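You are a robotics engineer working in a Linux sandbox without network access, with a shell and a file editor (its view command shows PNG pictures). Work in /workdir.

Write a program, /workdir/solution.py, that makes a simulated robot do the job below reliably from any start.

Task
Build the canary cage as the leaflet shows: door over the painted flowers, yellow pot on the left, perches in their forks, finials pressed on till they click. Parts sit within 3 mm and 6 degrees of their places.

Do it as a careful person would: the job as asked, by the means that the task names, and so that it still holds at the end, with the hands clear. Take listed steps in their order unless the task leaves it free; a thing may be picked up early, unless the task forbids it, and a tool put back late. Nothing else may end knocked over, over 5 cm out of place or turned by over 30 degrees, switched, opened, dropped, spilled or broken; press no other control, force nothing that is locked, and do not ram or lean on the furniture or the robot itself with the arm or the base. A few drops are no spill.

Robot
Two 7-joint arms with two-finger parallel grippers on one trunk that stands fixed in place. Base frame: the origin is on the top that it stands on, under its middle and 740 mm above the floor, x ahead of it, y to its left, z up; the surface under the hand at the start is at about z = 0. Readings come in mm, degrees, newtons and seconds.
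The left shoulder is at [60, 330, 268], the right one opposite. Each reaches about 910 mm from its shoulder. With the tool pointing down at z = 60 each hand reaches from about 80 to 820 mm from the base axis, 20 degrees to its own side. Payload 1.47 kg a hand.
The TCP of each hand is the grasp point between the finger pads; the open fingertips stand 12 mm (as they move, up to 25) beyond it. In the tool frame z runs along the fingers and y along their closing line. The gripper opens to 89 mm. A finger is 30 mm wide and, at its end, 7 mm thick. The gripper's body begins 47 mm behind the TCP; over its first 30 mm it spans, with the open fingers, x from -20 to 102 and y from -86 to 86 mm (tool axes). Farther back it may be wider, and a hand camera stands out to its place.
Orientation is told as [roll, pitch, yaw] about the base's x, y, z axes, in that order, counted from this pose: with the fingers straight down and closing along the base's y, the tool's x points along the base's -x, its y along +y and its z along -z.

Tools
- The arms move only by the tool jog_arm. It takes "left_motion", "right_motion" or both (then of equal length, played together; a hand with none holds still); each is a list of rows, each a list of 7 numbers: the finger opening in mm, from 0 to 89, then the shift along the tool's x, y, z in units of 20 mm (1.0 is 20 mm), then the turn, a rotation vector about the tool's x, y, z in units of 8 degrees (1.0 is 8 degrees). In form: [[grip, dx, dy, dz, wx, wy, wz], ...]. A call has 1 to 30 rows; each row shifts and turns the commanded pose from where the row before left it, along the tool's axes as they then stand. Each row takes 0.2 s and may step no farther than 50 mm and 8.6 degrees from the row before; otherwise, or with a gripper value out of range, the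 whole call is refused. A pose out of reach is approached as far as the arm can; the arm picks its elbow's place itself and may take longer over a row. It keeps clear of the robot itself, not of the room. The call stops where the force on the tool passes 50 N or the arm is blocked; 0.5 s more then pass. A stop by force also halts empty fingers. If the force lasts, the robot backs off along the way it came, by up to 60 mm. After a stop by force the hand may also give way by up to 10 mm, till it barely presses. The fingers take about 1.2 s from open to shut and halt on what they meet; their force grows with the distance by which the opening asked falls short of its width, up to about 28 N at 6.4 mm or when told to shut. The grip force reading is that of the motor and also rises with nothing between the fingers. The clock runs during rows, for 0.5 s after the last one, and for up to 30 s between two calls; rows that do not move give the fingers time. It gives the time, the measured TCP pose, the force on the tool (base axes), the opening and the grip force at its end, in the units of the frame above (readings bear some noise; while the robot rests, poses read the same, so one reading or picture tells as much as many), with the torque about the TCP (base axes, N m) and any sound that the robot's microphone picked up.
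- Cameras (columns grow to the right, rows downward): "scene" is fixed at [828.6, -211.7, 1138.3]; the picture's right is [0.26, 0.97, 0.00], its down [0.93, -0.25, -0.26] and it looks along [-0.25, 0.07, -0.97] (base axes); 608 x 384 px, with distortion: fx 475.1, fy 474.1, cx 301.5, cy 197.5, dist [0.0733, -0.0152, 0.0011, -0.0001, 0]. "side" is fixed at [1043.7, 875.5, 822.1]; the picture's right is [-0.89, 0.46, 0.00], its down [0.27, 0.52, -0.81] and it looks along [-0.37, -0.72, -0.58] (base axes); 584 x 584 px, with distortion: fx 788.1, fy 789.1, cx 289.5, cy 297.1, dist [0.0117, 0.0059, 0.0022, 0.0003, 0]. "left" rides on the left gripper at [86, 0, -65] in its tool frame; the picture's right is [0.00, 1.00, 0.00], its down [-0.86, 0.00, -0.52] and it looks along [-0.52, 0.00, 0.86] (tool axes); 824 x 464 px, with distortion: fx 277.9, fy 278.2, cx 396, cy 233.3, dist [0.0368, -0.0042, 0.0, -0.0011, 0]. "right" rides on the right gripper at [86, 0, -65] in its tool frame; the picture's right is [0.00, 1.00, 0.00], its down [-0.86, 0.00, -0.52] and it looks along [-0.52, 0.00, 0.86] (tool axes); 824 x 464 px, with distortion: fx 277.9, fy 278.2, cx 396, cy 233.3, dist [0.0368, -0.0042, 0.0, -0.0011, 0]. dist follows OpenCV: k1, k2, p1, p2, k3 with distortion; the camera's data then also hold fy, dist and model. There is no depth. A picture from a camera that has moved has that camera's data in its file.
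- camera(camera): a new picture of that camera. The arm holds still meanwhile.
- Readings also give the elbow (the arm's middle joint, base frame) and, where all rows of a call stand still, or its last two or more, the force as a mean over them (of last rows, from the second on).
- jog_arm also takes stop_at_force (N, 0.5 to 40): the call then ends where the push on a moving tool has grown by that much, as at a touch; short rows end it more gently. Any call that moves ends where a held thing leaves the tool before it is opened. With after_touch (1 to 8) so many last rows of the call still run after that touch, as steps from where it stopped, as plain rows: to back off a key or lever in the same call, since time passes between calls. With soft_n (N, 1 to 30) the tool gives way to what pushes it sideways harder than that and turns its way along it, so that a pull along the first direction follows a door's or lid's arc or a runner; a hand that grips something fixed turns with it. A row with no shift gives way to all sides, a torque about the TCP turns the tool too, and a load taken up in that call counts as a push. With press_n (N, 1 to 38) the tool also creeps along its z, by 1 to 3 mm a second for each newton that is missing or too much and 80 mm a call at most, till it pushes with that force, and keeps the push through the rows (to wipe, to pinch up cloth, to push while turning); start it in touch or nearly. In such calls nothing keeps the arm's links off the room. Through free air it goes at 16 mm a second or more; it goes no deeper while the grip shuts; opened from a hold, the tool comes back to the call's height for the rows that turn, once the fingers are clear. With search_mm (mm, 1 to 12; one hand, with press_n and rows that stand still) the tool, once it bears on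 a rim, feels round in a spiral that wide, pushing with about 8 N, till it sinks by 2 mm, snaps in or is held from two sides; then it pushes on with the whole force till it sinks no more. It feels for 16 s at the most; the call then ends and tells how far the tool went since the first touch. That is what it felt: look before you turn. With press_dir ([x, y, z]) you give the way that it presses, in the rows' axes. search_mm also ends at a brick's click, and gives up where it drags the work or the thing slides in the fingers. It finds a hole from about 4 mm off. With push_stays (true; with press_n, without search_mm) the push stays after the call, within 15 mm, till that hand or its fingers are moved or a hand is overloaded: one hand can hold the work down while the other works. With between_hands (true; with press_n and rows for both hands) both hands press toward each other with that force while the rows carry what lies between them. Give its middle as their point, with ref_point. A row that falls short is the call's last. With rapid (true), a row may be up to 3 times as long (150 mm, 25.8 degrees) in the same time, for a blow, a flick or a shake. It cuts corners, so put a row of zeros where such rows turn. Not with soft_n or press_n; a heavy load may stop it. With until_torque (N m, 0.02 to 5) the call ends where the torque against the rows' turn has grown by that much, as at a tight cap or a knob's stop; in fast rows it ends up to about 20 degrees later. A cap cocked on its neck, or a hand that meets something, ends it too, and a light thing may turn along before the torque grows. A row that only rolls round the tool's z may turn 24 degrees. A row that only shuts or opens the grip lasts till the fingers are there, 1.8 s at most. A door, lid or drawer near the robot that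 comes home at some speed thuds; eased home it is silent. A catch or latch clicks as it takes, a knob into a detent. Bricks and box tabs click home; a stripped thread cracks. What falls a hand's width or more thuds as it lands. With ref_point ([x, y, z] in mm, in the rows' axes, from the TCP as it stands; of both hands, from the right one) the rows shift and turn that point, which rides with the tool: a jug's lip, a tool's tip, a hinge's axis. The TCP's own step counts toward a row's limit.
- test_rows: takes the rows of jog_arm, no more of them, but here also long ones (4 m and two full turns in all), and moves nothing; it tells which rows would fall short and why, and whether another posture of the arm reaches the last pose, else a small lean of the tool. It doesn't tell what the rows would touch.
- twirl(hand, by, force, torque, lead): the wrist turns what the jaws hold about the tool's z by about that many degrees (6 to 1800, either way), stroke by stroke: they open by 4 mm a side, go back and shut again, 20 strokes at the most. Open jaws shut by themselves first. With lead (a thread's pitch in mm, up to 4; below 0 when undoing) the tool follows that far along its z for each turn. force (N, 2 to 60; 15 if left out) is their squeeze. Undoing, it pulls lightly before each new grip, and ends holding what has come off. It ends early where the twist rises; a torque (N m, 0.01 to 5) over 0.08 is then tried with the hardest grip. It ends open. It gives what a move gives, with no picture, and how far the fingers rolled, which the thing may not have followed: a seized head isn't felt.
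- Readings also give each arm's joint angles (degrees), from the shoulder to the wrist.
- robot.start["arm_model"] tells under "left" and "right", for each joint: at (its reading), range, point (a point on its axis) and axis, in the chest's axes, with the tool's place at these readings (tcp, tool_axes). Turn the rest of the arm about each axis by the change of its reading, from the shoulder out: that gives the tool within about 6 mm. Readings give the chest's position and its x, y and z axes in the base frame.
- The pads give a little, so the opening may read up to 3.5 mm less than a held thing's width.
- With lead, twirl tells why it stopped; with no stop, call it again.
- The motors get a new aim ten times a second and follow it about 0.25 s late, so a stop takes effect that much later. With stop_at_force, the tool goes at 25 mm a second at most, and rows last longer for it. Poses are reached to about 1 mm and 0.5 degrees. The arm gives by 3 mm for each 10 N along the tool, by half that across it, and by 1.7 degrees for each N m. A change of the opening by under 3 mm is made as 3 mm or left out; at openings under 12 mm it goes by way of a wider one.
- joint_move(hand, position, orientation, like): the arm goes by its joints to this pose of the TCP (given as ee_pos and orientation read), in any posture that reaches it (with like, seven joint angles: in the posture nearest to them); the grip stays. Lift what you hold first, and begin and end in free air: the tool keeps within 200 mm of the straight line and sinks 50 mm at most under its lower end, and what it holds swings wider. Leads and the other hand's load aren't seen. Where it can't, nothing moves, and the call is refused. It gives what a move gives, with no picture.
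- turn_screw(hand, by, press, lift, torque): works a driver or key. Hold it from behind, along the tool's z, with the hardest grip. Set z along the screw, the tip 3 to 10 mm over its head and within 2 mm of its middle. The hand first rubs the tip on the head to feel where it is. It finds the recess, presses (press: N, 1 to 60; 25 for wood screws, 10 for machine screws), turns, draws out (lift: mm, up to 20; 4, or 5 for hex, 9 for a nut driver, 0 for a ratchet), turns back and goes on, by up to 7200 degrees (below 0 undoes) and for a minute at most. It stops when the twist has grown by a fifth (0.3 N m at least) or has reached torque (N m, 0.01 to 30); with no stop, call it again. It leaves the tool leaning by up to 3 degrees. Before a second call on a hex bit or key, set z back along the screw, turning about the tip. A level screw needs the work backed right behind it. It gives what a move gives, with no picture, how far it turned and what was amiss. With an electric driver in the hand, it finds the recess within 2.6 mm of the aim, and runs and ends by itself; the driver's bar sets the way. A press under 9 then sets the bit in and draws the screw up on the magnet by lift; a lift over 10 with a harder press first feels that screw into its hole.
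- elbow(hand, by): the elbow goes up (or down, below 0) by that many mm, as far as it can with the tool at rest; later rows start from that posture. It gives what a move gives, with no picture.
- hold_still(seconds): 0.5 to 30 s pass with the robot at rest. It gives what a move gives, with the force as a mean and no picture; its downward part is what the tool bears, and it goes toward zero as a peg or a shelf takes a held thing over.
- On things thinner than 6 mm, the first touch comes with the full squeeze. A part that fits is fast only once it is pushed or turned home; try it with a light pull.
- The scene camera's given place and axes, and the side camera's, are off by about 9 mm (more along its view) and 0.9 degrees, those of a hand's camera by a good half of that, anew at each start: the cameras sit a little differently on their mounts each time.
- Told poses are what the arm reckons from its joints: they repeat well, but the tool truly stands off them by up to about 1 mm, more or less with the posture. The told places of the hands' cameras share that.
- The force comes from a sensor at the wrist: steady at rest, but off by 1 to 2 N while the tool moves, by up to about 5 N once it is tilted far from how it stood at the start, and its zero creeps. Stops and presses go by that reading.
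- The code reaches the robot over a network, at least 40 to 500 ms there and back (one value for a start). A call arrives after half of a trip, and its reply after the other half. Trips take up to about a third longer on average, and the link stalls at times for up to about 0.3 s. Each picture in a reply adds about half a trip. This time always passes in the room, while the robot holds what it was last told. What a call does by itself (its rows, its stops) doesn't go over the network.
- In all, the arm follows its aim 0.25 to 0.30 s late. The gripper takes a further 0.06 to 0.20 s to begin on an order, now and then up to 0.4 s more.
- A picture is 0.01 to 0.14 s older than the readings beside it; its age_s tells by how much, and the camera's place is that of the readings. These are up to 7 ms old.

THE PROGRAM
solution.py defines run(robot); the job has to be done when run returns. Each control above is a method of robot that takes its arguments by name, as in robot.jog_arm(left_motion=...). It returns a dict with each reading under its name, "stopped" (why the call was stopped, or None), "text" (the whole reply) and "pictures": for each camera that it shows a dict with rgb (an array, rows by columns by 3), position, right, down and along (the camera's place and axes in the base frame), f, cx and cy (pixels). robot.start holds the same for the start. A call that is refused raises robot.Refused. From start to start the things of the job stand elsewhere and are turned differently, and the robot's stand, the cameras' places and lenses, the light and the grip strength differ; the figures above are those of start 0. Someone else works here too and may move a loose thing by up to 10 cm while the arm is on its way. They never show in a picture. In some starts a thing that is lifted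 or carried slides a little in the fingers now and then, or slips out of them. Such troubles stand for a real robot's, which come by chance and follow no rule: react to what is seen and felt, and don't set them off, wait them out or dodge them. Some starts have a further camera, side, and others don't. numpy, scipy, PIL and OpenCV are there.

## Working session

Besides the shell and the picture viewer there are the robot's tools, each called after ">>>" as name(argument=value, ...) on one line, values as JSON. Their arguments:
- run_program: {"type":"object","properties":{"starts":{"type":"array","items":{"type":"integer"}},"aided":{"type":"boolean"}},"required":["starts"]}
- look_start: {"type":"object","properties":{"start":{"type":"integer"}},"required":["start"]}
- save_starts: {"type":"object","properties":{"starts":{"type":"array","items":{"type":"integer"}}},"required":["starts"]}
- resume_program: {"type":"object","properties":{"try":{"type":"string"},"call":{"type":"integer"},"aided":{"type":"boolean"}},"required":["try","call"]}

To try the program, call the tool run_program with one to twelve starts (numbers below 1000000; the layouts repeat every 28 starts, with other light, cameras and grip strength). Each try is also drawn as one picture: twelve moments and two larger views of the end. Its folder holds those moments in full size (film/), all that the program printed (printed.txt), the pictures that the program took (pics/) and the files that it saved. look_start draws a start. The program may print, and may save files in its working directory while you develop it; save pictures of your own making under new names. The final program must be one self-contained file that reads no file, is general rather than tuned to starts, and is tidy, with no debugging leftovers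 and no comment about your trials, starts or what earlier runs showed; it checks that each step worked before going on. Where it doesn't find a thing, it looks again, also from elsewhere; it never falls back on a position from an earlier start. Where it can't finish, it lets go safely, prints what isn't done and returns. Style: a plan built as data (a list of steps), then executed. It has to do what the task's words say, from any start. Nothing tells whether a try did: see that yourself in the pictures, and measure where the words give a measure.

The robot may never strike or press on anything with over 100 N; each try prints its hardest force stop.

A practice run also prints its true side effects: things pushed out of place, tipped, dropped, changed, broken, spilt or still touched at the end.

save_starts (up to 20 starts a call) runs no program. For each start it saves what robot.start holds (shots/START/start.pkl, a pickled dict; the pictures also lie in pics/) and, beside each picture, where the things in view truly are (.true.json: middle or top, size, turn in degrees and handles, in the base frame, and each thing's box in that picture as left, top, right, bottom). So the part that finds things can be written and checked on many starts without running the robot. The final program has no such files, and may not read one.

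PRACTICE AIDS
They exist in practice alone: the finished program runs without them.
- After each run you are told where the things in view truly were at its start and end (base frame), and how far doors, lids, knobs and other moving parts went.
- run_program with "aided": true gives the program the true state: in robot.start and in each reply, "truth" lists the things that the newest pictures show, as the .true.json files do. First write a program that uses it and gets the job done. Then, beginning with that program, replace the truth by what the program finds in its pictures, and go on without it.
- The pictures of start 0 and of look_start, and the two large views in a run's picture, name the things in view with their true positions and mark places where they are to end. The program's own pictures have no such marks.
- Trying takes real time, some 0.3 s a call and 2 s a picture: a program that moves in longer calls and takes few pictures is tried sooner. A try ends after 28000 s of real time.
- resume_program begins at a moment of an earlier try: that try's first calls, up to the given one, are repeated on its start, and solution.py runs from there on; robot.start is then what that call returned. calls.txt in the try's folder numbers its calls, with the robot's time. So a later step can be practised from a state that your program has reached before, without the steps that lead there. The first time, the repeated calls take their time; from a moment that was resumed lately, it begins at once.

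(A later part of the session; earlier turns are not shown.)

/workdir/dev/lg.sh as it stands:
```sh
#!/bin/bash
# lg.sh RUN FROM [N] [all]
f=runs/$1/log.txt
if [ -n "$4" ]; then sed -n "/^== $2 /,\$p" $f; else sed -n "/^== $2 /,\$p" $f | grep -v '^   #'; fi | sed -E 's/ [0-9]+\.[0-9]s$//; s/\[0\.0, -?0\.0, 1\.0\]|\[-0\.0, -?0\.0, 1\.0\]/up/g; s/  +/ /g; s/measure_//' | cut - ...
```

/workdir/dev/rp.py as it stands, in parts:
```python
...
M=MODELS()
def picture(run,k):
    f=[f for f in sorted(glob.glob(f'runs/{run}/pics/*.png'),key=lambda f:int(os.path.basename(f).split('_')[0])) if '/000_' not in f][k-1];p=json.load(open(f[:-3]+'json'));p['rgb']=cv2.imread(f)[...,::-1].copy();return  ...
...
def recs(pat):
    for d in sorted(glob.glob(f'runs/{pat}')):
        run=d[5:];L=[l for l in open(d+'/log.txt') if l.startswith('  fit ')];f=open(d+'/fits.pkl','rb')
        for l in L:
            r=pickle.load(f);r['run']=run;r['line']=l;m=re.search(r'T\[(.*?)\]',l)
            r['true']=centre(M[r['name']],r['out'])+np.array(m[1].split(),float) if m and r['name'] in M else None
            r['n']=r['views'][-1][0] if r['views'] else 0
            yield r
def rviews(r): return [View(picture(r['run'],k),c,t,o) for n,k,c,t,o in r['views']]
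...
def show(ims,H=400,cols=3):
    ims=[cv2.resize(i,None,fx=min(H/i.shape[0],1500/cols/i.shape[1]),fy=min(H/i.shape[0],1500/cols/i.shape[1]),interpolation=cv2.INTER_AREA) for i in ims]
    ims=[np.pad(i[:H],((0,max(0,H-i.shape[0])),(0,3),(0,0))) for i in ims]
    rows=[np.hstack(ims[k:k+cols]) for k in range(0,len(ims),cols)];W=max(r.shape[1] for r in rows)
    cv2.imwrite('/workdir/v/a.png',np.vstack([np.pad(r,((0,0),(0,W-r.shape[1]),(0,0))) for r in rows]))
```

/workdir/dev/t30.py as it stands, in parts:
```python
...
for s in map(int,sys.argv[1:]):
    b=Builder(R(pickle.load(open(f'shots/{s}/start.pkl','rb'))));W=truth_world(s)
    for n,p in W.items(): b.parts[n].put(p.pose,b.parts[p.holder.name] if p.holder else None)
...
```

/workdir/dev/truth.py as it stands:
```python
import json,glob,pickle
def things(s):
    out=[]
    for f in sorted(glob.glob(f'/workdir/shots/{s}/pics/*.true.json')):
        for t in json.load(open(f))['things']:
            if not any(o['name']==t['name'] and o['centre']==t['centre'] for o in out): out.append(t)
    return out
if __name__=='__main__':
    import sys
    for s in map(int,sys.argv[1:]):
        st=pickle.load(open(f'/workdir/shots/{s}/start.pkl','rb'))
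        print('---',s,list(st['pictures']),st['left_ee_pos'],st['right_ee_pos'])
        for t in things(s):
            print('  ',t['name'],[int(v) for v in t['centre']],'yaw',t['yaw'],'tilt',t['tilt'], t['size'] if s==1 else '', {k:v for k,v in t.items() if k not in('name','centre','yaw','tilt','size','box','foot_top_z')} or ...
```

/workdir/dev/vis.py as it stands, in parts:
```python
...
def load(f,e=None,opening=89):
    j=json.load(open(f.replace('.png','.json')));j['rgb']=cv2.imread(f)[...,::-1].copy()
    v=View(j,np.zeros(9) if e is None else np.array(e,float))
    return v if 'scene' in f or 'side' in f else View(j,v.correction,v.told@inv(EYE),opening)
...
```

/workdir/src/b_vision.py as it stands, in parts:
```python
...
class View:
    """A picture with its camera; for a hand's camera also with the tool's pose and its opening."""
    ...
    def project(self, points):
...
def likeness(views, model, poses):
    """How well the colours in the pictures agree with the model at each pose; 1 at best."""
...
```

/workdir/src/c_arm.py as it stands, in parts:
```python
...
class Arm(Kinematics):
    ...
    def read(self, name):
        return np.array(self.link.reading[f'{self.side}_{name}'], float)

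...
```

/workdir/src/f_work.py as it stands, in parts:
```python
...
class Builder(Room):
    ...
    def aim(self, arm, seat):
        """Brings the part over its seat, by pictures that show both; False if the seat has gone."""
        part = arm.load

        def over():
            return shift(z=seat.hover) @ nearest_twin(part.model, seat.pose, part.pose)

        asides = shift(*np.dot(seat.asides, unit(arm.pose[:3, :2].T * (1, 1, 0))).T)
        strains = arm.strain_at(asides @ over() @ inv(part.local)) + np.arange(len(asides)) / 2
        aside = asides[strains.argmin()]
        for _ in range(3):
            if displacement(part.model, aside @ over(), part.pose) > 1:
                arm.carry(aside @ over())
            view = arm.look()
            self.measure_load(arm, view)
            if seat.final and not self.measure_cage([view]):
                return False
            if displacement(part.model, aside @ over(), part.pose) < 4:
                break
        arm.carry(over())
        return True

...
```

View /workdir/runs/024_start24/film.png

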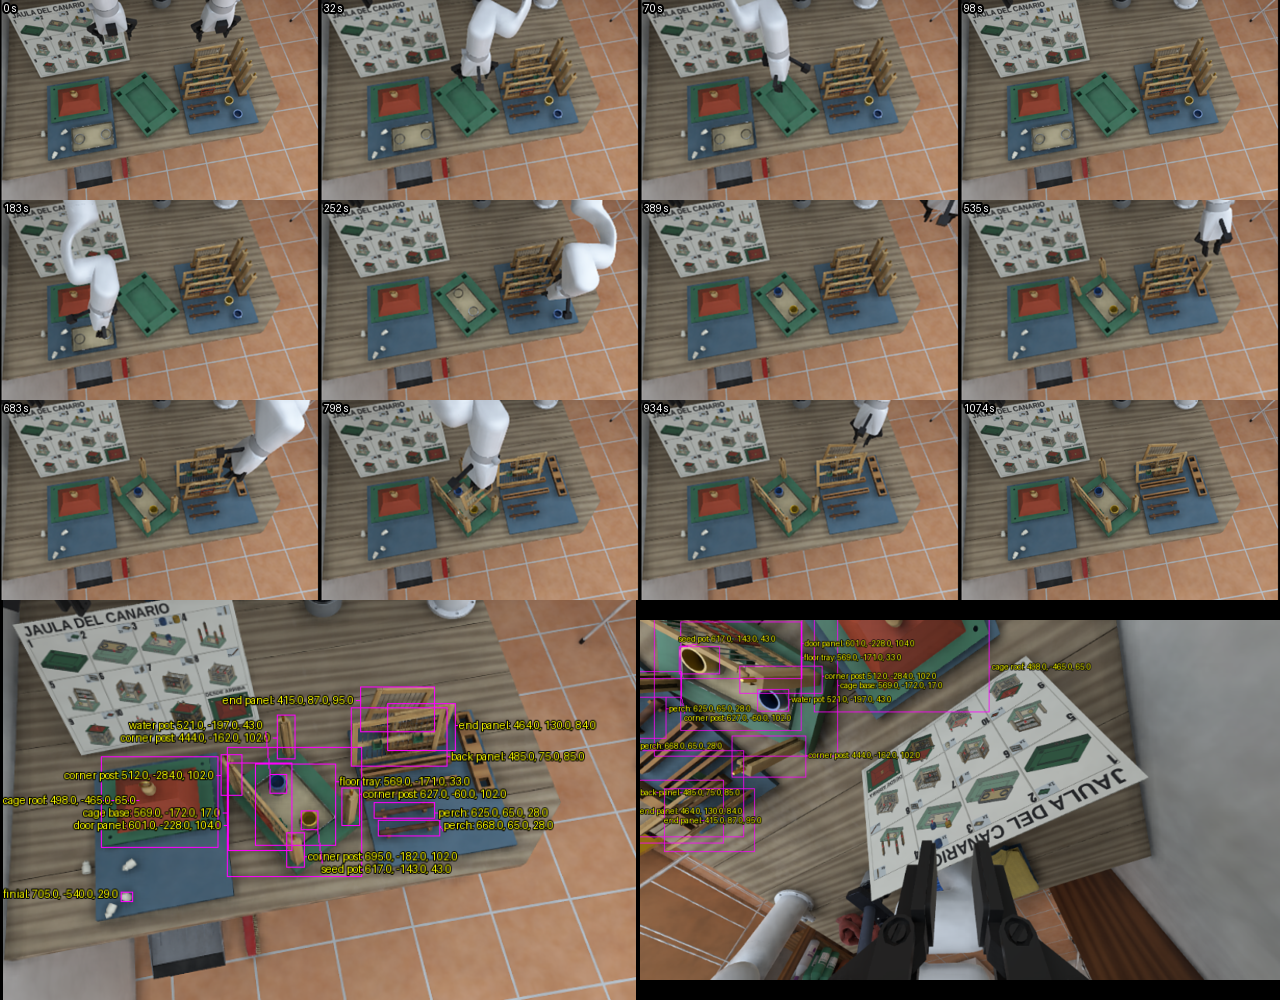

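```bash
cd /workdir && W=200 dev/lg.sh 024_start4 10 40 all | grep -v NoWay; grep -h 'left the tool\|Slipped' runs/*/log.txt | cut -c1-260; grep -l 'Slipped' runs/*/log.txt
```

```text
== 10 post fitted call 287 real 735
 LEG post 1 left rest c6.0 at[ 0. 0. 167.] z[0.0, 0.0, -1.0] (592.7 253.5 13.7|90.3|up)>(436.9 16.7 14.8|90.3|up)
 LEG post 2 right final c5.3 at[ -7.5 0. 164.9] z[0.5, -0.0, -0.87] (537.7 253.2 13.9|90.3|up)>(660.8 -274.6 10.1|90.3|up)
 LEG post 3 right final c3.8 at[ -3.9 0. 166.4] z[0.26, -0.0, -0.97] (482.7 252.9 14.1|90.3|up)>(660.8 -274.6 10.1|90.3|up)
 LEG post 4 right final c3.6 at[ 0. 3.9 166.4] z[-0.0, -0.26, -0.97] (427.7 252.6 14.3|90.3|up)>(660.8 -274.6 10.1|90.3|up)
 LEG post 4 right final c3.6 at[ 0. 3.9 166.4] z[-0.0, -0.26, -0.97] (427.7 252.6 14.3|90.3|up)>(660.8 -274.6 10.1|90.3|up)
 > take
 #288 t503 joi l [631.5 147.3 289. ] w49.6 F[-0.4 0.2 -0.3] j3=0 
 #289 t506 joi l [513.5 364.7 397. ] w49.6 F[-0.5 0. -0.3] j3=-10 
 #290 t508 joi l [320.8 459.6 429.8] w49.6 F[-0.5 -0.1 -0.3] j3=-0 
 #291 t510 joi r [ 494.5 -323.8 411.9] w15.9 F[-0.1 0. -0.2] j3=0 
 #292 t511 joi r [555.9 -48.2 344.4] w15.9 F[0.2 0.1 0. ] j3=1 
 #293 t513 joi r [410.3 253.2 233.1] w15.9 F[-0.2 0.1 -0.1] j3=0 
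 #294 t515 jog r3 [410.6 253.6 233.6] w33.9 F[ 0.2 0.2 -0.2] j3=0 
 fit look_again<take post pics[296] sup 0.66 n82 d[ 0.4 -1.5 -0.2 0.1 -0.2 -0.5] -> (429.2 253.0 14.1|89.8|[0.01, -0.0, 1.0]) 0.1s T[ 0.3 0.1 -0.1] t0
 #297 t517 jog r1 [412.7 252.5 233.3] w33.9 F[0. 0.1 0. ] j3=0 
 #298 t520 jog r10 [424.3 252.8 188.6] w33.9 F[0.1 0.3 0.4] j3=-0 {'stop_at_force': 6.0} 
 #299 t522 jog r5 [426.2 253.2 180. ] w33.9 F[-0.2 0.4 -0.1] j3=-0 {'stop_at_force': 6.0} 
 fit look_again<take post pics[301] sup 0.58 n88 d[-0.1 0.3 -0. -0.1 0. 0.2] -> (428.9 252.9 14.0|90.0|up) 0.1s T[ 0.8 0.2 -0. ] t0
 #302 t526 jog r3 [426.2 253.1 180.4] w20.0 F[-0.1 0.4 0.1] j3=-0 
 #303 t528 jog r5 [426.2 252.7 216.7] w20.0 F[ 0. 0.3 -0.3] j3=0 
 > put
 #304 t529 jog r3 [426.2 252.5 294.7] w11.6 F[0.2 0.1 0. ] j3=0 stopped in row 3 (right hand): the held thing left the tool; the commanded pose is now the measured one 
 !! Slipped it slipped out of the right hand
 > recover
 #305 t531 jog r3 [426.3 252.4 294.6] w33.6 F[0. 0.2 0. ] j3=0 
 > locate
   #107 t188 jog r1 [ 639.  -171.    71.9] w0.0 F[ 0.2 -0.2  0. ] j3=1  stopped in row 1 (right hand): the held thing left the tool; the commanded pose is now the measured one 
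 !! Slipped it slipped out of the right hand
   #93 t179 jog r5 [ 627.3 -418.8   87.1] w0.0 F[ 0.2 -0.1  0. ] j3=-1  stopped in row 5 (right hand): the held thing left the tool; the commanded pose is now the measured one 
 !! Slipped it slipped out of the right hand
   #295 t495 jog r5 [426.  252.7 217.5] w11.6 F[-0.2  0.3  0.3] j3=0  stopped in row 5 (right hand): the held thing left the tool; the commanded pose is now the measured one 
 !! Slipped it slipped out of the right hand
   #502 t795 jog r9 [519.9 120.6 286.2] w0.0 F[ 0.1  0.  -0.7] j3=2  stopped in row 4 (right hand): the held thing left the tool; the commanded pose is now the measured one 
 !! Slipped it slipped out of the right hand
   #841 t1508 jog r3 [444.2  22.   75.4] w9.6 F[-0.6  0.1  1.6] j3=1  stopped in row 3 (right hand): the held thing left the tool; the commanded pose is now the measured one 
 !! Slipped it slipped out of the right hand
   #388 t605 jog r8 [510.6  57.7 390.9] w0.0 F[-0.1  0.   0.1] j3=-0  stopped in row 8 (right hand): the held thing left the tool; the commanded pose is now the measured one ['heard: thud']
 !! Slipped it slipped out of the right hand
   #304 t529 jog r3 [426.2 252.5 294.7] w11.6 F[0.2 0.1 0. ] j3=0  stopped in row 3 (right hand): the held thing left the tool; the commanded pose is now the measured one 
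 !! Slipped it slipped out of the right hand
runs/010_start4/log.txt
runs/012_start24/log.txt
runs/019_start4/log.txt
runs/021_start12/log.txt
runs/024_start24/log.txt
runs/024_start4/log.txt
```

View /workdir/runs/024_start4/film.png

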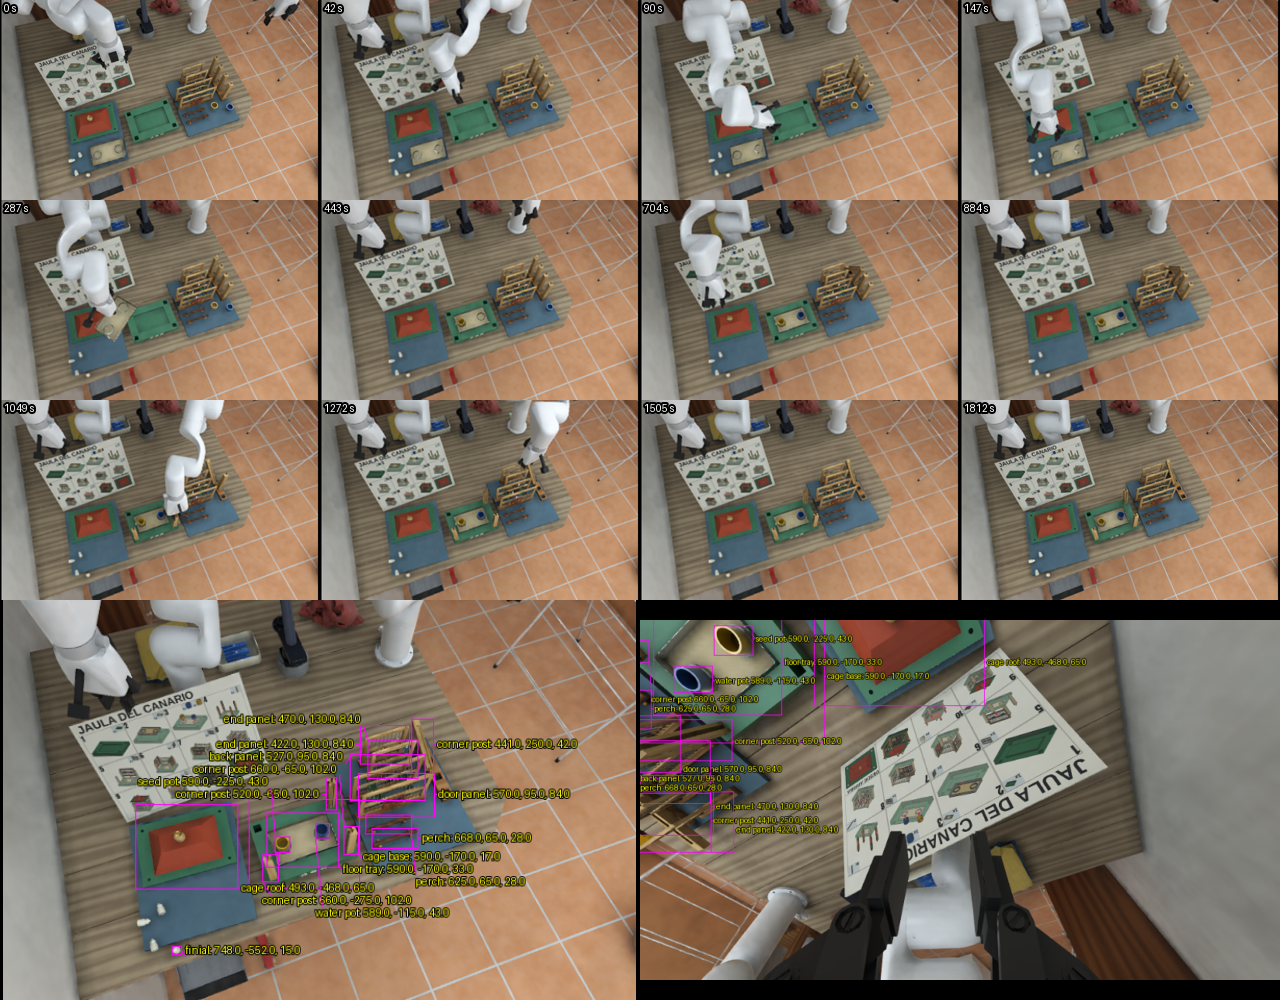

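```bash
cd /workdir && W=210 dev/lg.sh 024_start26 24 48 all | cut -c1-230; W=200 dev/lg.sh 024_start4 7 30 
```

```text
== 24 finial put on call 726 real 1855
 LEG finial 1 right final c7.3 at[20.3 -0. 20.1] z[-0.5, 0.0, -0.87] (681.8 -530.0 21.1|58.0|[-0.53, -0.85, 0.03])>(483.7 -123.5 183.3|131.2|up)
 LEG finial 3 right final c7.9 at[20.3 -0. 20.1] z[-0.5, 0.0, -0.87] (731.5 -545.2 22.0|2.0|[-1.0, -0.03, 0.0])>(483.7 -123.5 183.3|131.2|up)
 LEG finial 4 None
 > locate
 #727 t1255 joi r [ 600.1 -256. 387.7] w0.0 F[0.6 0.7 1.3] j3=-2 
 #728 t1257 joi r [ 447.5 -336.7 483.6] w0.0 F[0.5 0.4 1.4] j3=-1 
 #729 t1258 joi r [ 595.4 -424.9 325.3] w0.0 F[0.8 0.3 1.2] j3=-0 
 #730 t1259 joi r [ 652.6 -536. 119.1] w0.0 F[0.3 0.2 1.2] j3=-0 
 #733 t1263 joi r [ 672.3 -533.1 120.6] w0.0 F[0.6 0.4 1.6] j3=-1 
 #734 t1265 joi r [ 690.3 -528.8 119.8] w0.0 F[0.4 0.6 1.5] j3=-0 
 fit inspect<g mat pics[732, 736] sup 0.40 n168 d[ 0.9 -1.8 0. 0. 0. 0.2] -> (573.7 -467.2 0.0|-178.3|up) 0.2s 
 recognise finial pics[732, 736] r15 0.87/0.53/128(681.3 -530.1 22.7|58.4|[-0.52, -0.85, 0.03]) 0.83/0.50/124(681.2 -530.4 23.2|58.8|[-0.52, -0.86, 0.0]) 0.81/0.53/128(681.3 -530.1 22.8|59.0|[-0.52, -0.85, 0.04
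 LEG finial 1 right final c7.0 at[20.3 -0. 20.1] z[-0.5, 0.0, -0.87] (681.3 -530.1 22.7|58.4|[-0.52, -0.85, 0.03])>(483.7 -123.5 183.3|131.2|up)
 > take
 #737 t1272 joi r [ 658.7 -539.8 93.9] w0.0 F[0.3 0.6 1.9] j3=-0 
 #738 t1275 joi r [ 646.9 -552.9 92.5] w0.0 F[0. 0.9 2.4] j3=1 
 #739 t1278 joi r [ 659. -563.6 124.5] w0.0 F[-0.4 2.1 3. ] j3=3 stopped (right hand): the arm was blocked (hand on something outside); the commanded pose is now the measured one 
 !! Trouble the right arm was stopped: stopped (right hand): the arm was blocked (hand on something outside); the commanded pose is now the measured one
 > recover
 > locate
 #740 t1280 joi r [ 646.9 -589.2 108. ] w0.0 F[0.5 0.5 2. ] j3=0 
 #743 t1284 joi r [ 673.4 -540.9 124. ] w0.0 F[0.6 1.1 1.2] j3=0 
 fit inspect<g mat pics[742, 745] sup 0.61 n116 d[-0.1 -1. -0.3 0.1 -0.1 0.2] -> (572.7 -466.4 -0.3|-178.3|up) 0.2s 
 recognise finial pics[742, 745] r15 1.03/0.69/137(680.2 -529.9 22.4|58.0|[-0.53, -0.85, 0.0]) 1.03/0.69/138(680.2 -530.0 21.9|58.0|[-0.53, -0.85, 0.03]) 1.03/0.68/137(680.2 -530.0 21.9|58.1|[-0.53, -0.85, 0.03
 LEG finial 1 right final c7.2 at[20.3 -0. 20.1] z[-0.5, 0.0, -0.87] (680.2 -529.9 22.4|58.0|[-0.53, -0.85, 0.0])>(483.7 -123.5 183.3|131.2|up)
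 > take
 #746 t1290 joi r [ 625.9 -545.8 73.6] w0.0 F[0.3 0.4 1.6] j3=1 
 #747 t1292 joi r [ 639.9 -569.5 99.3] w0.0 F[-0.1 1.5 3. ] j3=1 stopped (right hand): the arm was blocked; the commanded pose is now the measured one 
 !! Trouble the right arm was stopped: stopped (right hand): the arm was blocked; the commanded pose is now the measured one
 > recover
 > locate
 #748 t1295 joi r [ 645.9 -588.5 107.4] w0.0 F[0.4 0.3 1.6] j3=0 
 #751 t1299 joi r [ 671.6 -541.5 122. ] w0.0 F[0.6 1. 1. ] j3=-0 
 fit inspect<g mat pics[750, 753] sup 0.69 n115 d[-0.4 -0.2 -0.3 0. -0.1 0.1] -> (572.3 -466.6 -0.3|-178.2|up) 0.1s 
 recognise finial pics[750, 753] r15 1.01/0.67/135(680.3 -530.0 22.8|58.1|[-0.53, -0.85, 0.01]) 1.01/0.66/136(680.3 -530.0 22.8|58.1|[-0.53, -0.85, 0.01]) 0.94/0.66/135(680.3 -530.0 22.8|55.8|[-0.53, -0.85, 0.0
 LEG finial 1 right final c7.1 at[20.3 -0. 20.1] z[-0.5, 0.0, -0.87] (680.3 -530.0 22.8|58.1|[-0.53, -0.85, 0.01])>(483.7 -123.5 183.3|131.2|up)
 > take
 #754 t1306 joi r [ 625.2 -546.9 73.7] w0.0 F[0.1 0.3 1.8] j3=1 
 #755 t1307 joi r [ 654.2 -563.2 119.1] w0.0 F[-0.2 2. 2.5] j3=2 stopped (right hand): the arm was blocked (hand on something outside); the commanded pose is now the measured one 
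 !! Trouble the right arm was stopped: stopped (right hand): the arm was blocked (hand on something outside); the commanded pose is now the measured one
 > recover
 > locate
 #756 t1310 joi r [ 645.2 -589.8 107.4] w0.0 F[0.5 0.4 1.4] j3=0 
 #759 t1313 joi r [ 672.4 -541.9 123.8] w0.0 F[0.6 0.8 1.1] j3=0 
 fit inspect<g mat pics[758, 761] sup 0.62 n116 d[ 0.3 0. -0.4 0. -0.1 -0. ] -> (572.6 -466.5 -0.4|-178.2|up) 0.1s 
 recognise finial pics[758, 761] r15 1.03/0.68/137(680.4 -529.9 22.7|58.2|[-0.53, -0.85, 0.0]) 1.02/0.67/138(680.4 -529.9 22.5|58.2|[-0.53, -0.85, 0.01]) 1.02/0.67/139(680.4 -529.9 22.5|58.1|[-0.53, -0.85, 0.01
 LEG finial 1 right final c7.3 at[20.3 -0. 20.1] z[-0.5, 0.0, -0.87] (680.4 -529.9 22.7|58.2|[-0.53, -0.85, 0.0])>(483.7 -123.5 183.3|131.2|up)
== 7 tray fitted call 83 real 282
 > locate
 recognise tray pics[86, 89] r15 0.84/0.32/437(674.4 -426.2 -0.5|86.0|[0.03, -0.01, 1.0]) 0.83/0.31/437(674.3 -426.7 0.5|85.6|up) 0.82/0.67/437(676.2 -431.2 14.1|86.2|up)
 LEG tray right final c4.0 at[ 0. -48.7 29.9] z[0.0, 0.0, -1.0] (674.4 -426.2 -0.5|-94.0|[0.03, -0.01, 1.0])>(589.6 -169.8 23.9|90.3|up)
 > take
 fit look_again<take tray pics[93] sup 0.37 n170 d[ 1.4 -5.9 0.6 -0.5 0. 0.4] -> (675.8 -432.1 0.1|86.4|[0.03, -0.01, 1.0]) 0.1s T[-0.1 0.2 14. ] t0
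 !! Trouble the tray is not where it was
 > recover
 > locate
 recognise tray pics[96, 99] r15 0.83/0.35/408(678.2 -429.6 0.4|86.2|[-0.01, 0.01, 1.0]) 0.82/0.37/405(678.3 -427.2 0.1|86.4|[-0.01, -0.02, 1.0]) 0.82/0.36/405(678.3 -427.2 -0.0|86.4|[-0.01, -0.03, 1.
 LEG tray right final c4.0 at[ 0. -48.7 29.9] z[0.0, 0.0, -1.0] (678.2 -429.6 0.4|-93.8|[-0.01, 0.01, 1.0])>(589.6 -169.8 23.9|90.3|up)
 > take
 fit look_again<take tray pics[102] sup 0.39 n188 d[-1.6 -1.5 0.3 -0.4 -0.1 0.1] -> (676.6 -431.1 0.7|86.3|[-0.01, 0.01, 1.0]) 0.1s T[-0.6 -1. 13.3] t0
 !! Trouble the tray is not where it was
 > recover
 > locate
 recognise tray pics[105, 108] r15 0.81/0.36/403(678.2 -429.7 0.5|86.1|[-0.01, 0.02, 1.0]) 0.81/0.36/403(678.2 -429.8 0.5|86.1|[-0.02, 0.02, 1.0]) 0.81/0.34/403(678.2 -429.6 0.3|-93.9|[-0.01, 0.01, 1.
 LEG tray right final c4.0 at[ 0. -48.7 29.9] z[0.0, 0.0, -1.0] (678.2 -429.7 0.5|-93.9|[-0.01, 0.02, 1.0])>(589.6 -169.8 23.9|90.3|up)
 > take
 fit look_again<take tray pics[111] sup 0.38 n189 d[-0.9 -1.3 -0.3 -0.5 0.3 0.1] -> (677.3 -431.2 0.2|86.2|[-0.01, 0.03, 1.0]) 0.1s T[-1.2 -1.1 13.8] t0
 !! Trouble the tray is not where it was
 > recover
 > locate
 recognise tray pics[114, 117] r15 0.82/0.41/405(676.7 -433.6 7.1|85.8|[0.01, 0.11, 0.99]) 0.82/0.66/393(676.2 -431.6 14.6|-93.7|[0.01, -0.0, 1.0]) 0.81/0.41/403(676.6 -433.5 7.6|85.8|[0.01, 0.11, 0.9
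 LEG tray right final c3.9 at[ 0. -48.7 29.9] z[0.0, 0.0, -1.0] (676.7 -433.6 7.1|-94.2|[0.01, 0.11, 0.99])>(589.6 -169.8 23.9|-89.7|up)
 > take
 fit look_again<take tray pics[121] sup 0.38 n196 d[-0.6 -1.4 -1. 0.3 -0.7 1.3] -> (676.2 -434.9 6.1|87.0|[0.0, 0.11, 0.99]) 0.1s T[-0.2 1.9 8. ] t0
 !! Trouble the tray is not where it was
 > recover
 > locate
```

View /workdir/runs/024_start26/film.png

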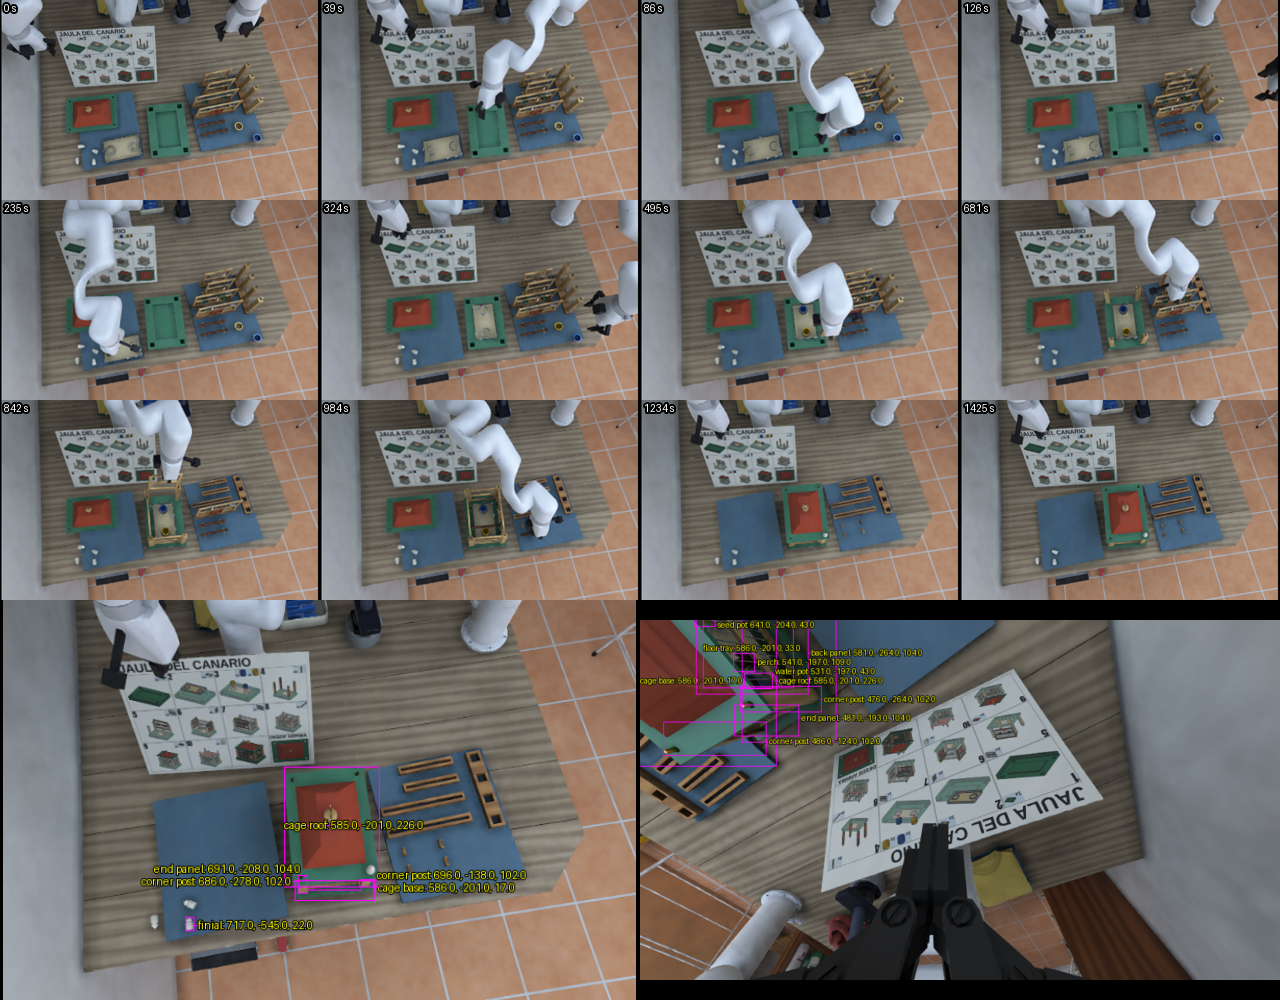

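```bash
cd /workdir && grep -E '^ *(739|740|747|755)\b' runs/024_start26/calls.txt | cut -c1-400; grep -E 'blocked' runs/024_start26/log.txt | grep '#' | cut -c1-100; cat dev/rp.py; ls runs/024_start26/ runs/024_start26/pics | head -30
```

```text
739 1277.5 s joint_move
740 1280.2 s joint_move
747 1292.2 s joint_move
755 1307.2 s joint_move
   #739 t1278 joi r [ 659.  -563.6  124.5] w0.0 F[-0.4  2.1  3. ] j3=3  stopped (right hand): the ar
   #747 t1292 joi r [ 639.9 -569.5   99.3] w0.0 F[-0.1  1.5  3. ] j3=1  stopped (right hand): the ar
   #755 t1307 joi r [ 654.2 -563.2  119.1] w0.0 F[-0.2  2.   2.5] j3=2  stopped (right hand): the ar
   #763 t1322 joi r [ 639.8 -569.8   98.5] w0.0 F[-0.2  1.5  2.5] j3=2  stopped (right hand): the ar
   #771 t1339 joi r [ 652.5 -564.   116.1] w0.0 F[-0.6  1.4  2.5] j3=2  stopped (right hand): the ar
   #779 t1356 joi r [ 640.6 -570.1  100.9] w0.0 F[-0.5  1.3  2.5] j3=2  stopped (right hand): the ar
   #787 t1372 joi r [ 653.5 -550.3  117.8] w0.0 F[-0.4  1.7  2.3] j3=3  stopped (right hand): the ar
   #795 t1389 joi r [ 656.  -550.   120.7] w0.0 F[-0.5  1.8  2.2] j3=3  stopped (right hand): the ar
   #803 t1404 joi r [ 655.6 -563.6  121.6] w0.0 F[-0.5  1.7  2.4] j3=2  stopped (right hand): the ar
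   #811 t1420 joi r [ 645.1 -554.   105.4] w0.0 F[-0.3  1.1  2. ] j3=2  stopped (right hand): the ar
import glob,os,json,pickle,re,sys
os.chdir('/workdir')
exec(''.join(open(f).read() for f in sorted(glob.glob('/workdir/src/*.py'))))
np.set_printoptions(precision=2,suppress=True,linewidth=200)
def MODELS():
    return {'leaflet': leaflet_model(), 'base': base_model(), 'board': board_model(),'mat': mat_model(), 'roof': roof_model(), 'tray': tray_model(),'yellow pot': pot_model('yellow'), 'blue pot': pot_model('blue'),'post':POST,'back panel':LONG_PANEL,'end':END_PANEL,'perch':PERCH,'finial':FINIAL}
M=MODELS()
def picture(run,k):
    f=[f for f in sorted(glob.glob(f'runs/{run}/pics/*.png'),key=lambda f:int(os.path.basename(f).split('_')[0])) if '/000_' not in f][k-1];p=json.load(open(f[:-3]+'json'));p['rgb']=cv2.imread(f)[...,::-1].copy();return p
def centre(model,pose):
    P = np.vstack([apply(s.pose, grid(*[(-h, h) for h in s.half])) for s in model.solids]); return apply(pose, ((P.min(0) + P.max(0)) / 2)[None])[0]
def recs(pat):
    for d in sorted(glob.glob(f'runs/{pat}')):
        run=d[5:];L=[l for l in open(d+'/log.txt') if l.startswith('  fit ')];f=open(d+'/fits.pkl','rb')
        for l in L:
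            r=pickle.load(f);r['run']=run;r['line']=l;m=re.search(r'T\[(.*?)\]',l)
            r['true']=centre(M[r['name']],r['out'])+np.array(m[1].split(),float) if m and r['name'] in M else None
            r['n']=r['views'][-1][0] if r['views'] else 0
            yield r
def rviews(r): return [View(picture(r['run'],k),c,t,o) for n,k,c,t,o in r['views']]
def rsolids(r): return [Solid(*s) for s in r['solids']]
def refit(r,model=None,views=None,**k):
    a=dict(pose=r['pose'],solids=rsolids(r),spread=r['spread'],frame=r['frame'],riders=[(M[n],l) for n,l in r['riders']]);a.update(k)
    return fit(views or rviews(r),model or M[r['name']],**a)
def draw(v,items,solids=(),z=2,crop=True):
    im=cv2.resize(v.picture['rgb'][...,::-1],None,fx=z,fy=z,interpolation=cv2.INTER_CUBIC);us=[]
    for m,p in items:
        E=Edges(v,m,p,list(solids)).scan(4);o,w=E.match(.6);us+=list(E.pixels)
        for u,ww in zip(E.pixels,w): cv2.circle(im,tuple(int(round(((a+.5)*z-.5)*8)) for a in u),8,(255,0,255) if ww>.4 else (0,255,255),-1,cv2.LINE_AA,3)
    if us and crop:
        lo=np.maximum(np.min(us,0)*z-70,0).astype(int);hi=(np.max(us,0)*z+70).astype(int);im=im[lo[1]:hi[1],lo[0]:hi[0]]
    return im
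def show(ims,H=400,cols=3):
    ims=[cv2.resize(i,None,fx=min(H/i.shape[0],1500/cols/i.shape[1]),fy=min(H/i.shape[0],1500/cols/i.shape[1]),interpolation=cv2.INTER_AREA) for i in ims]
    ims=[np.pad(i[:H],((0,max(0,H-i.shape[0])),(0,3),(0,0))) for i in ims]
    rows=[np.hstack(ims[k:k+cols]) for k in range(0,len(ims),cols)];W=max(r.shape[1] for r in rows)
    cv2.imwrite('/workdir/v/a.png',np.vstack([np.pad(r,((0,0),(0,W-r.shape[1]),(0,0))) for r in rows]))
runs/024_start26/:
calls.txt
film
film.png
fits.pkl
log.txt
ov
pics
press.txt
printed.txt
solution.py
st

runs/024_start26/pics:
000_left.json
000_left.png
000_right.json
000_right.png
000_scene.json
000_scene.png
000_side.json
000_side.png
006_scene.json
006_scene.png
012_left.json
012_left.png
017_left.json
017_left.png
024_left.json
024_left.png
```

```bash
cd /workdir && cat > /tmp/a.py <<'E'
exec(open('dev/rp.py').read())
st=pickle.load(open('runs/024_start26/st/24.pkl','rb'))
print(st['fence'])
for n in('mat','board','leaflet','base'):print(n,st['parts'][n][1][:3,3], np.degrees(np.arctan2(st['parts'][n][1][1,0],st['parts'][n][1][0,0])))
# top-down rectified scene views
ims=[]
for s in (26,4,24,0,1,21):
    S=pickle.load(open(f'shots/{s}/start.pkl','rb'));v=View(S['pictures']['scene'],np.zeros(9))
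    xs=np.arange(0,1000,2.5);ys=np.arange(-1100,-200,2.5) if s!=1 else np.arange(-700,200,2.5)
    if s==1: xs=xs+300
    P=np.stack(np.meshgrid(xs,ys,[0.],indexing='ij'),-1)[:,:,0]
    im=cv2.remap(v.picture['rgb'][...,::-1].copy(),v.project(P).astype(np.float32),None,cv2.INTER_LINEAR)
    for k,y in enumerate(ys):
        if y%100==0: im[::6,k]=(0,0,255);cv2.putText(im,str(int(y)),(k-14,12),0,.3,(0,255,255))
    for k,x in enumerate(xs):
        if x%100==0: im[k,::6]=(0,0,255);cv2.putText(im,str(int(x)),(0,k),0,.3,(0,255,255))
    ims.append(im)
show(ims,400,3)
E
python /tmp/a.py
```

```text
[(array([[  -0.28,    0.96,    0.  ,  319.57],
       [  -0.96,   -0.28,    0.  , -931.97],
       [   0.  ,    0.  ,    1.  ,  500.  ],
       [   0.  ,    0.  ,    0.  ,    1.  ]]), array([ 100., 1000.,  500.]))]
mat [ 572.75 -465.41   -0.17] -178.4828122332348
board [578.01  86.27  -0.28] 2.604486621363089
leaflet [ 351.18 -407.9    -0.17] 83.76269339201635
base [ 584.73 -200.39    0.32] 176.21531821964098
```

View /workdir/v/a.png

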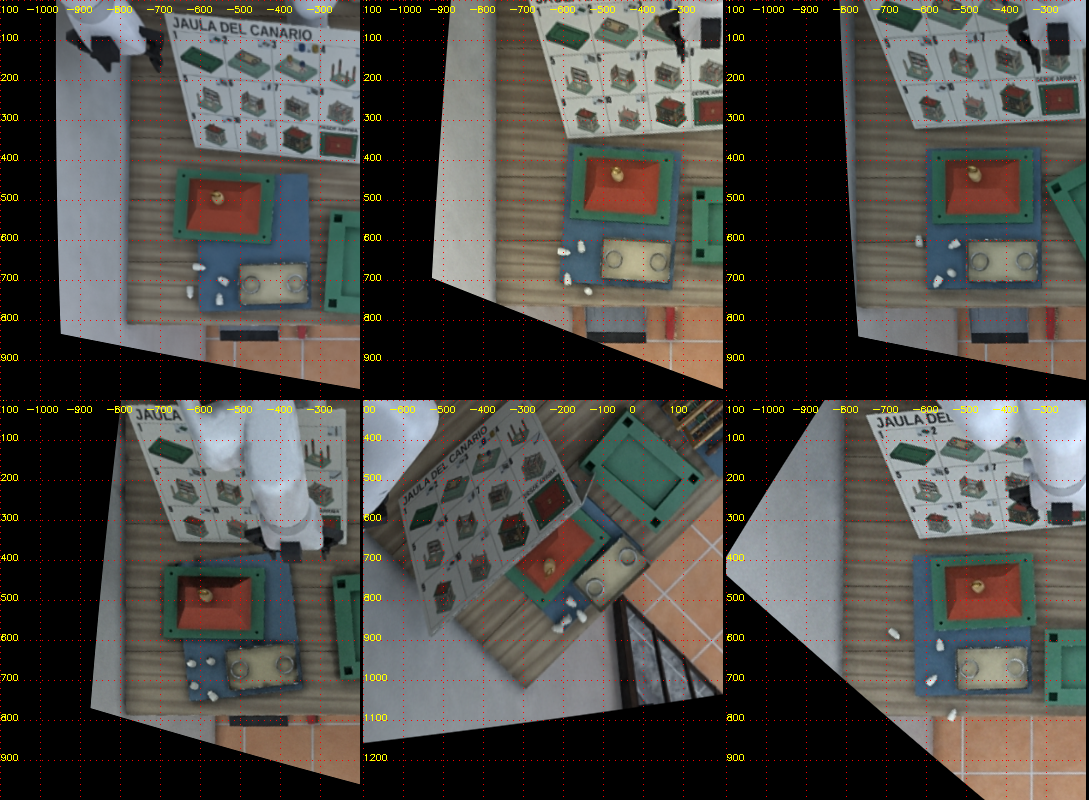

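```bash
cd /workdir && for s in 4 26 0; do grep -E 'fit .* mat ' runs/024_start$s/log.txt | head -9 | sed -E 's/ d\[.*\] ->/ ->/; s/\[-?0.0, -?0.0, 1.0\]//' | cut -c1-130; echo; done; cat dev/world.py
```

```text
  fit find_mat<run mat pics[5] sup 0.57 n154 -> (550.3 -456.2 -0.0|176.2|) 0.0s 
  fit find_mat<run mat pics[5] sup 0.82 n88 -> (393.1 -445.4 -0.0|176.0|) 0.0s 
  fit find_mat<run mat pics[5] sup 0.57 n154 -> (550.3 -456.2 -0.0|176.2|) 0.0s 
  fit find_mat<run mat pics[71, 75] sup 0.61 n234 -> (565.4 -472.5 0.6|176.2|) 0.1s 
  fit find_mat<run mat pics[71, 75] sup 0.51 n178 -> (415.6 -462.5 0.3|176.2|) 0.1s 
  fit find_mat<run mat pics[71, 75] sup 0.62 n234 -> (565.4 -472.5 0.6|176.2|) 0.1s 
  fit find_mat<run mat pics[71, 75] sup 0.57 n176 -> (410.1 -462.2 0.3|176.2|) 0.1s 
  fit survey<<module> mat pics[71, 75] sup 0.62 n234 -> (565.4 -472.5 0.6|176.2|) 0.1s 
  fit find_mat<run mat pics[79, 83] sup 0.53 n290 -> (565.4 -472.1 0.9|176.2|) 0.2s 

  fit find_mat<run mat pics[5] sup 0.18 n154 -> (602.2 -548.4 -0.0|176.7|) 0.1s 
  fit find_mat<run mat pics[5] sup 0.37 n105 -> (433.9 -538.2 0.0|176.5|) 0.0s 
  fit find_mat<run mat pics[5] sup 0.31 n141 -> (607.7 -464.0 -0.0|1.2|) 0.1s 
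  fit find_mat<run mat pics[76, 80] sup 0.06 n276 -> (549.8 -540.7 0.0|176.0|) 0.1s 
  fit find_mat<run mat pics[76, 80] sup 0.07 n209 -> (409.3 -531.5 0.1|176.4|) 0.1s 
  fit find_mat<run mat pics[76, 80] sup 0.35 n240 -> (573.3 -466.4 -0.3|-178.4|) 0.1s 
  fit find_mat<run mat pics[76, 80] sup 0.08 n221 -> (409.3 -543.4 -0.1|176.6|) 0.1s 
  fit survey<<module> mat pics[76, 80] sup 0.35 n240 -> (573.3 -466.4 -0.3|-178.4|) 0.1s 
  fit find_mat<run mat pics[83, 86] sup 0.19 n228 -> (575.5 -544.7 -0.1|-178.4|) 0.1s 

  fit find_mat<run mat pics[5] sup 0.30 n154 -> (574.8 -564.7 0.1|-174.7|) 0.1s 
  fit find_mat<run mat pics[5] sup 0.39 n102 -> (427.6 -563.5 0.0|178.9|) 0.0s 
  fit find_mat<run mat pics[5] sup 0.55 n154 -> (568.5 -499.7 0.1|-173.9|) 0.0s 
  fit find_mat<run mat pics[71, 74] sup 0.29 n246 -> (569.6 -564.9 0.0|-173.9|) 0.1s 
  fit find_mat<run mat pics[71, 74] sup 0.23 n156 -> (428.7 -570.8 -0.0|179.1|) 0.1s 
  fit find_mat<run mat pics[71, 74] sup 0.63 n253 -> (562.8 -502.7 -0.4|-173.8|) 0.1s 
  fit find_mat<run mat pics[71, 74] sup 0.64 n253 -> (562.8 -502.7 -0.4|-173.8|) 0.1s 
  fit survey<<module> mat pics[71, 74] sup 0.64 n253 -> (562.8 -502.7 -0.4|-173.8|) 0.1s 
  fit find_mat<run mat pics[645, 648] sup 0.91 n241 -> (562.4 -502.8 -0.3|6.2|) 0.2s 

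import sys;sys.path.insert(0,'/workdir/dev')
from truth import things
import time
np.set_printoptions(precision=1,suppress=True,linewidth=200)
def truth_world(s):
    T=things(s);g=lambda n:[t for t in T if t['name']==n]
    P={}
    def add(n,m,pose,holder=None):
        p=P[n]=Part(n,m);p.put(pose,holder);return p
    b=g('cage base')[0];add('base',base_model(),flat(*b['centre'][:2],0,b['yaw']))
    d=g('door panel')[0];board=add('board',board_model(),flat(*d['centre'][:2],0,d['yaw']-90)@shift(0,40))
    for n,m,l in RACKED:add(n,m,board.pose@l,board)
    for n,k,m in(('tray','floor tray',tray_model()),('roof','cage roof',roof_model())):
        t=g(k)[0];add(n,m,flat(*t['centre'][:2],t['foot_top_z'][0],t['yaw']))
    for n,k,m,r in(('yellow pot','seed pot',pot_model('yellow'),18),('blue pot','water pot',pot_model('blue'),18),('finial 1','finial',FINIAL,9)):
        if not g(k): continue
        t=g(k)[0];h=m.middle[2]
        add(n,m,shift(*t['centre'])@turn(Z,t['yaw'])@turn(Y,-90 if t['tilt']>60 else 0)@shift(z=-h))
    add('leaflet',leaflet_model(),flat(353,-399,0,93) if s!=1 else flat(600,-480,0,-60))
    return P
```

```bash
cd /workdir && cat > /tmp/a.py <<'E'
exec(open('dev/rp.py').read())
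last=None
for r in recs('02[34]_*'):
    if r['who']=='find_mat' and r['n']<200 and r['views']:
        key=(r['run'],r['n'])
        if key!=last: V=rviews(r);print('\n',*key,end=': ');last=key
        print('(%d %d) %.2f %.2f |'%(*r['out'][:2,3],r['sup'],likeness(V,M['mat'],r['out'])),end=' ')
E
python /tmp/a.py
```

```text
 023_start0 5: (574 -564) 0.31 0.30 | (427 -564) 0.40 -0.24 | (568 -499) 0.54 1.00 | 
 023_start0 74: (569 -562) 0.33 0.25 | (428 -570) 0.24 -0.47 | (562 -502) 0.63 0.87 | (562 -502) 0.63 0.87 | 
 023_start2 5: (382 -483) 0.69 0.01 | (539 -478) 0.69 0.86 | (539 -478) 0.69 0.86 | 
 023_start2 75: (394 -473) 0.60 -0.14 | (545 -469) 0.66 0.60 | (545 -469) 0.66 0.60 | (642 -467) 0.34 0.70 | 
 023_start24 5: (556 -452) 0.47 0.97 | (396 -454) 0.64 -0.02 | (601 -451) 0.31 0.52 | 
 023_start24 78: (567 -464) 0.68 0.54 | (412 -464) 0.59 0.05 | (412 -464) 0.59 0.05 | (598 -464) 0.46 0.60 | 
 023_start25 5: (438 -497) 0.69 -0.04 | (589 -488) 0.57 0.88 | (619 -486) 0.35 0.76 | 
 023_start25 77: (435 -479) 0.45 -0.03 | (583 -472) 0.65 0.57 | (435 -479) 0.46 -0.03 | (614 -470) 0.39 0.55 | 
 023_start26 5: (606 -544) 0.20 0.34 | (433 -538) 0.35 -0.34 | (607 -464) 0.30 1.24 | 
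 023_start26 78: (562 -553) 0.07 0.24 | (408 -544) 0.09 -0.48 | (407 -544) 0.09 -0.48 | (675 -462) 0.30 0.95 | 
 023_start3 5: (578 -603) 0.23 0.09 | (414 -575) 0.35 -0.51 | (597 -477) 0.62 1.23 | 
 023_start3 79: (552 -585) 0.06 0.21 | (397 -555) 0.26 -0.52 | (578 -461) 0.55 1.30 | (578 -461) 0.55 1.30 | 
 023_start4 5: (550 -456) 0.56 0.96 | (393 -445) 0.82 -0.03 | (550 -456) 0.57 0.96 | 
 023_start4 73: (565 -472) 0.57 0.51 | (411 -462) 0.53 0.02 | (411 -462) 0.54 0.02 | (596 -474) 0.41 0.62 | 
 023_start7 5: (420 -550) 0.46 -0.49 | (584 -572) 0.23 0.22 | (599 -490) 0.54 1.04 | 
 023_start7 78: (398 -534) 0.39 -0.55 | (554 -555) 0.06 0.20 | (577 -477) 0.54 1.04 | (577 -477) 0.54 1.04 | 
 024_start0 5: (574 -564) 0.30 0.29 | (427 -563) 0.39 -0.22 | (568 -499) 0.55 1.00 | 
 024_start0 74: (569 -564) 0.29 0.25 | (428 -570) 0.23 -0.45 | (562 -502) 0.63 0.90 | (562 -502) 0.64 0.90 | 
 024_start2 5: (382 -483) 0.68 0.01 | (539 -478) 0.69 0.86 | (539 -478) 0.69 0.86 | 
 024_start2 75: (394 -473) 0.65 -0.16 | (545 -469) 0.67 0.68 | (577 -532) 0.23 0.57 | (545 -469) 0.67 0.68 | 
 024_start24 5: (556 -452) 0.47 0.97 | (396 -454) 0.64 -0.02 | (556 -452) 0.46 0.97 | 
 024_start24 79: (568 -464) 0.72 0.60 | (418 -464) 0.50 -0.03 | (633 -464) 0.43 0.77 | (418 -464) 0.50 -0.03 | 
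 024_start24 86: (567 -464) 0.72 0.73 | (413 -464) 0.62 -0.01 | (567 -464) 0.72 0.73 | (567 -464) 0.72 0.73 | 
 024_start25 5: (432 -498) 0.69 -0.09 | (589 -488) 0.57 0.87 | (649 -484) 0.32 0.86 | 
 024_start25 78: (430 -479) 0.41 0.07 | (583 -471) 0.60 0.60 | (583 -471) 0.60 0.60 | (430 -479) 0.41 0.07 | 
 024_start25 84: (429 -479) 0.54 -0.04 | (584 -471) 0.57 0.68 | (584 -471) 0.57 0.68 | (584 -471) 0.57 0.68 | 
 024_start26 5: (602 -548) 0.18 0.40 | (433 -538) 0.37 -0.34 | (607 -464) 0.31 1.24 | 
 024_start26 80: (549 -540) 0.06 0.13 | (409 -531) 0.07 -0.35 | (573 -466) 0.35 0.92 | (409 -543) 0.08 -0.47 | 
 024_start26 86: (575 -544) 0.19 0.30 | (402 -544) 0.18 -0.50 | (573 -466) 0.49 1.07 | (573 -466) 0.49 1.07 | 
 024_start4 5: (550 -456) 0.57 0.96 | (393 -445) 0.82 -0.03 | (550 -456) 0.57 0.96 | 
 024_start4 75: (565 -472) 0.61 0.57 | (415 -462) 0.51 -0.04 | (565 -472) 0.62 0.57 | (410 -462) 0.57 -0.01 | 
 024_start4 83: (565 -472) 0.53 0.69 | (411 -461) 0.59 -0.12 | (565 -472) 0.53 0.69 | (565 -472) 0.53 0.69 | 
```

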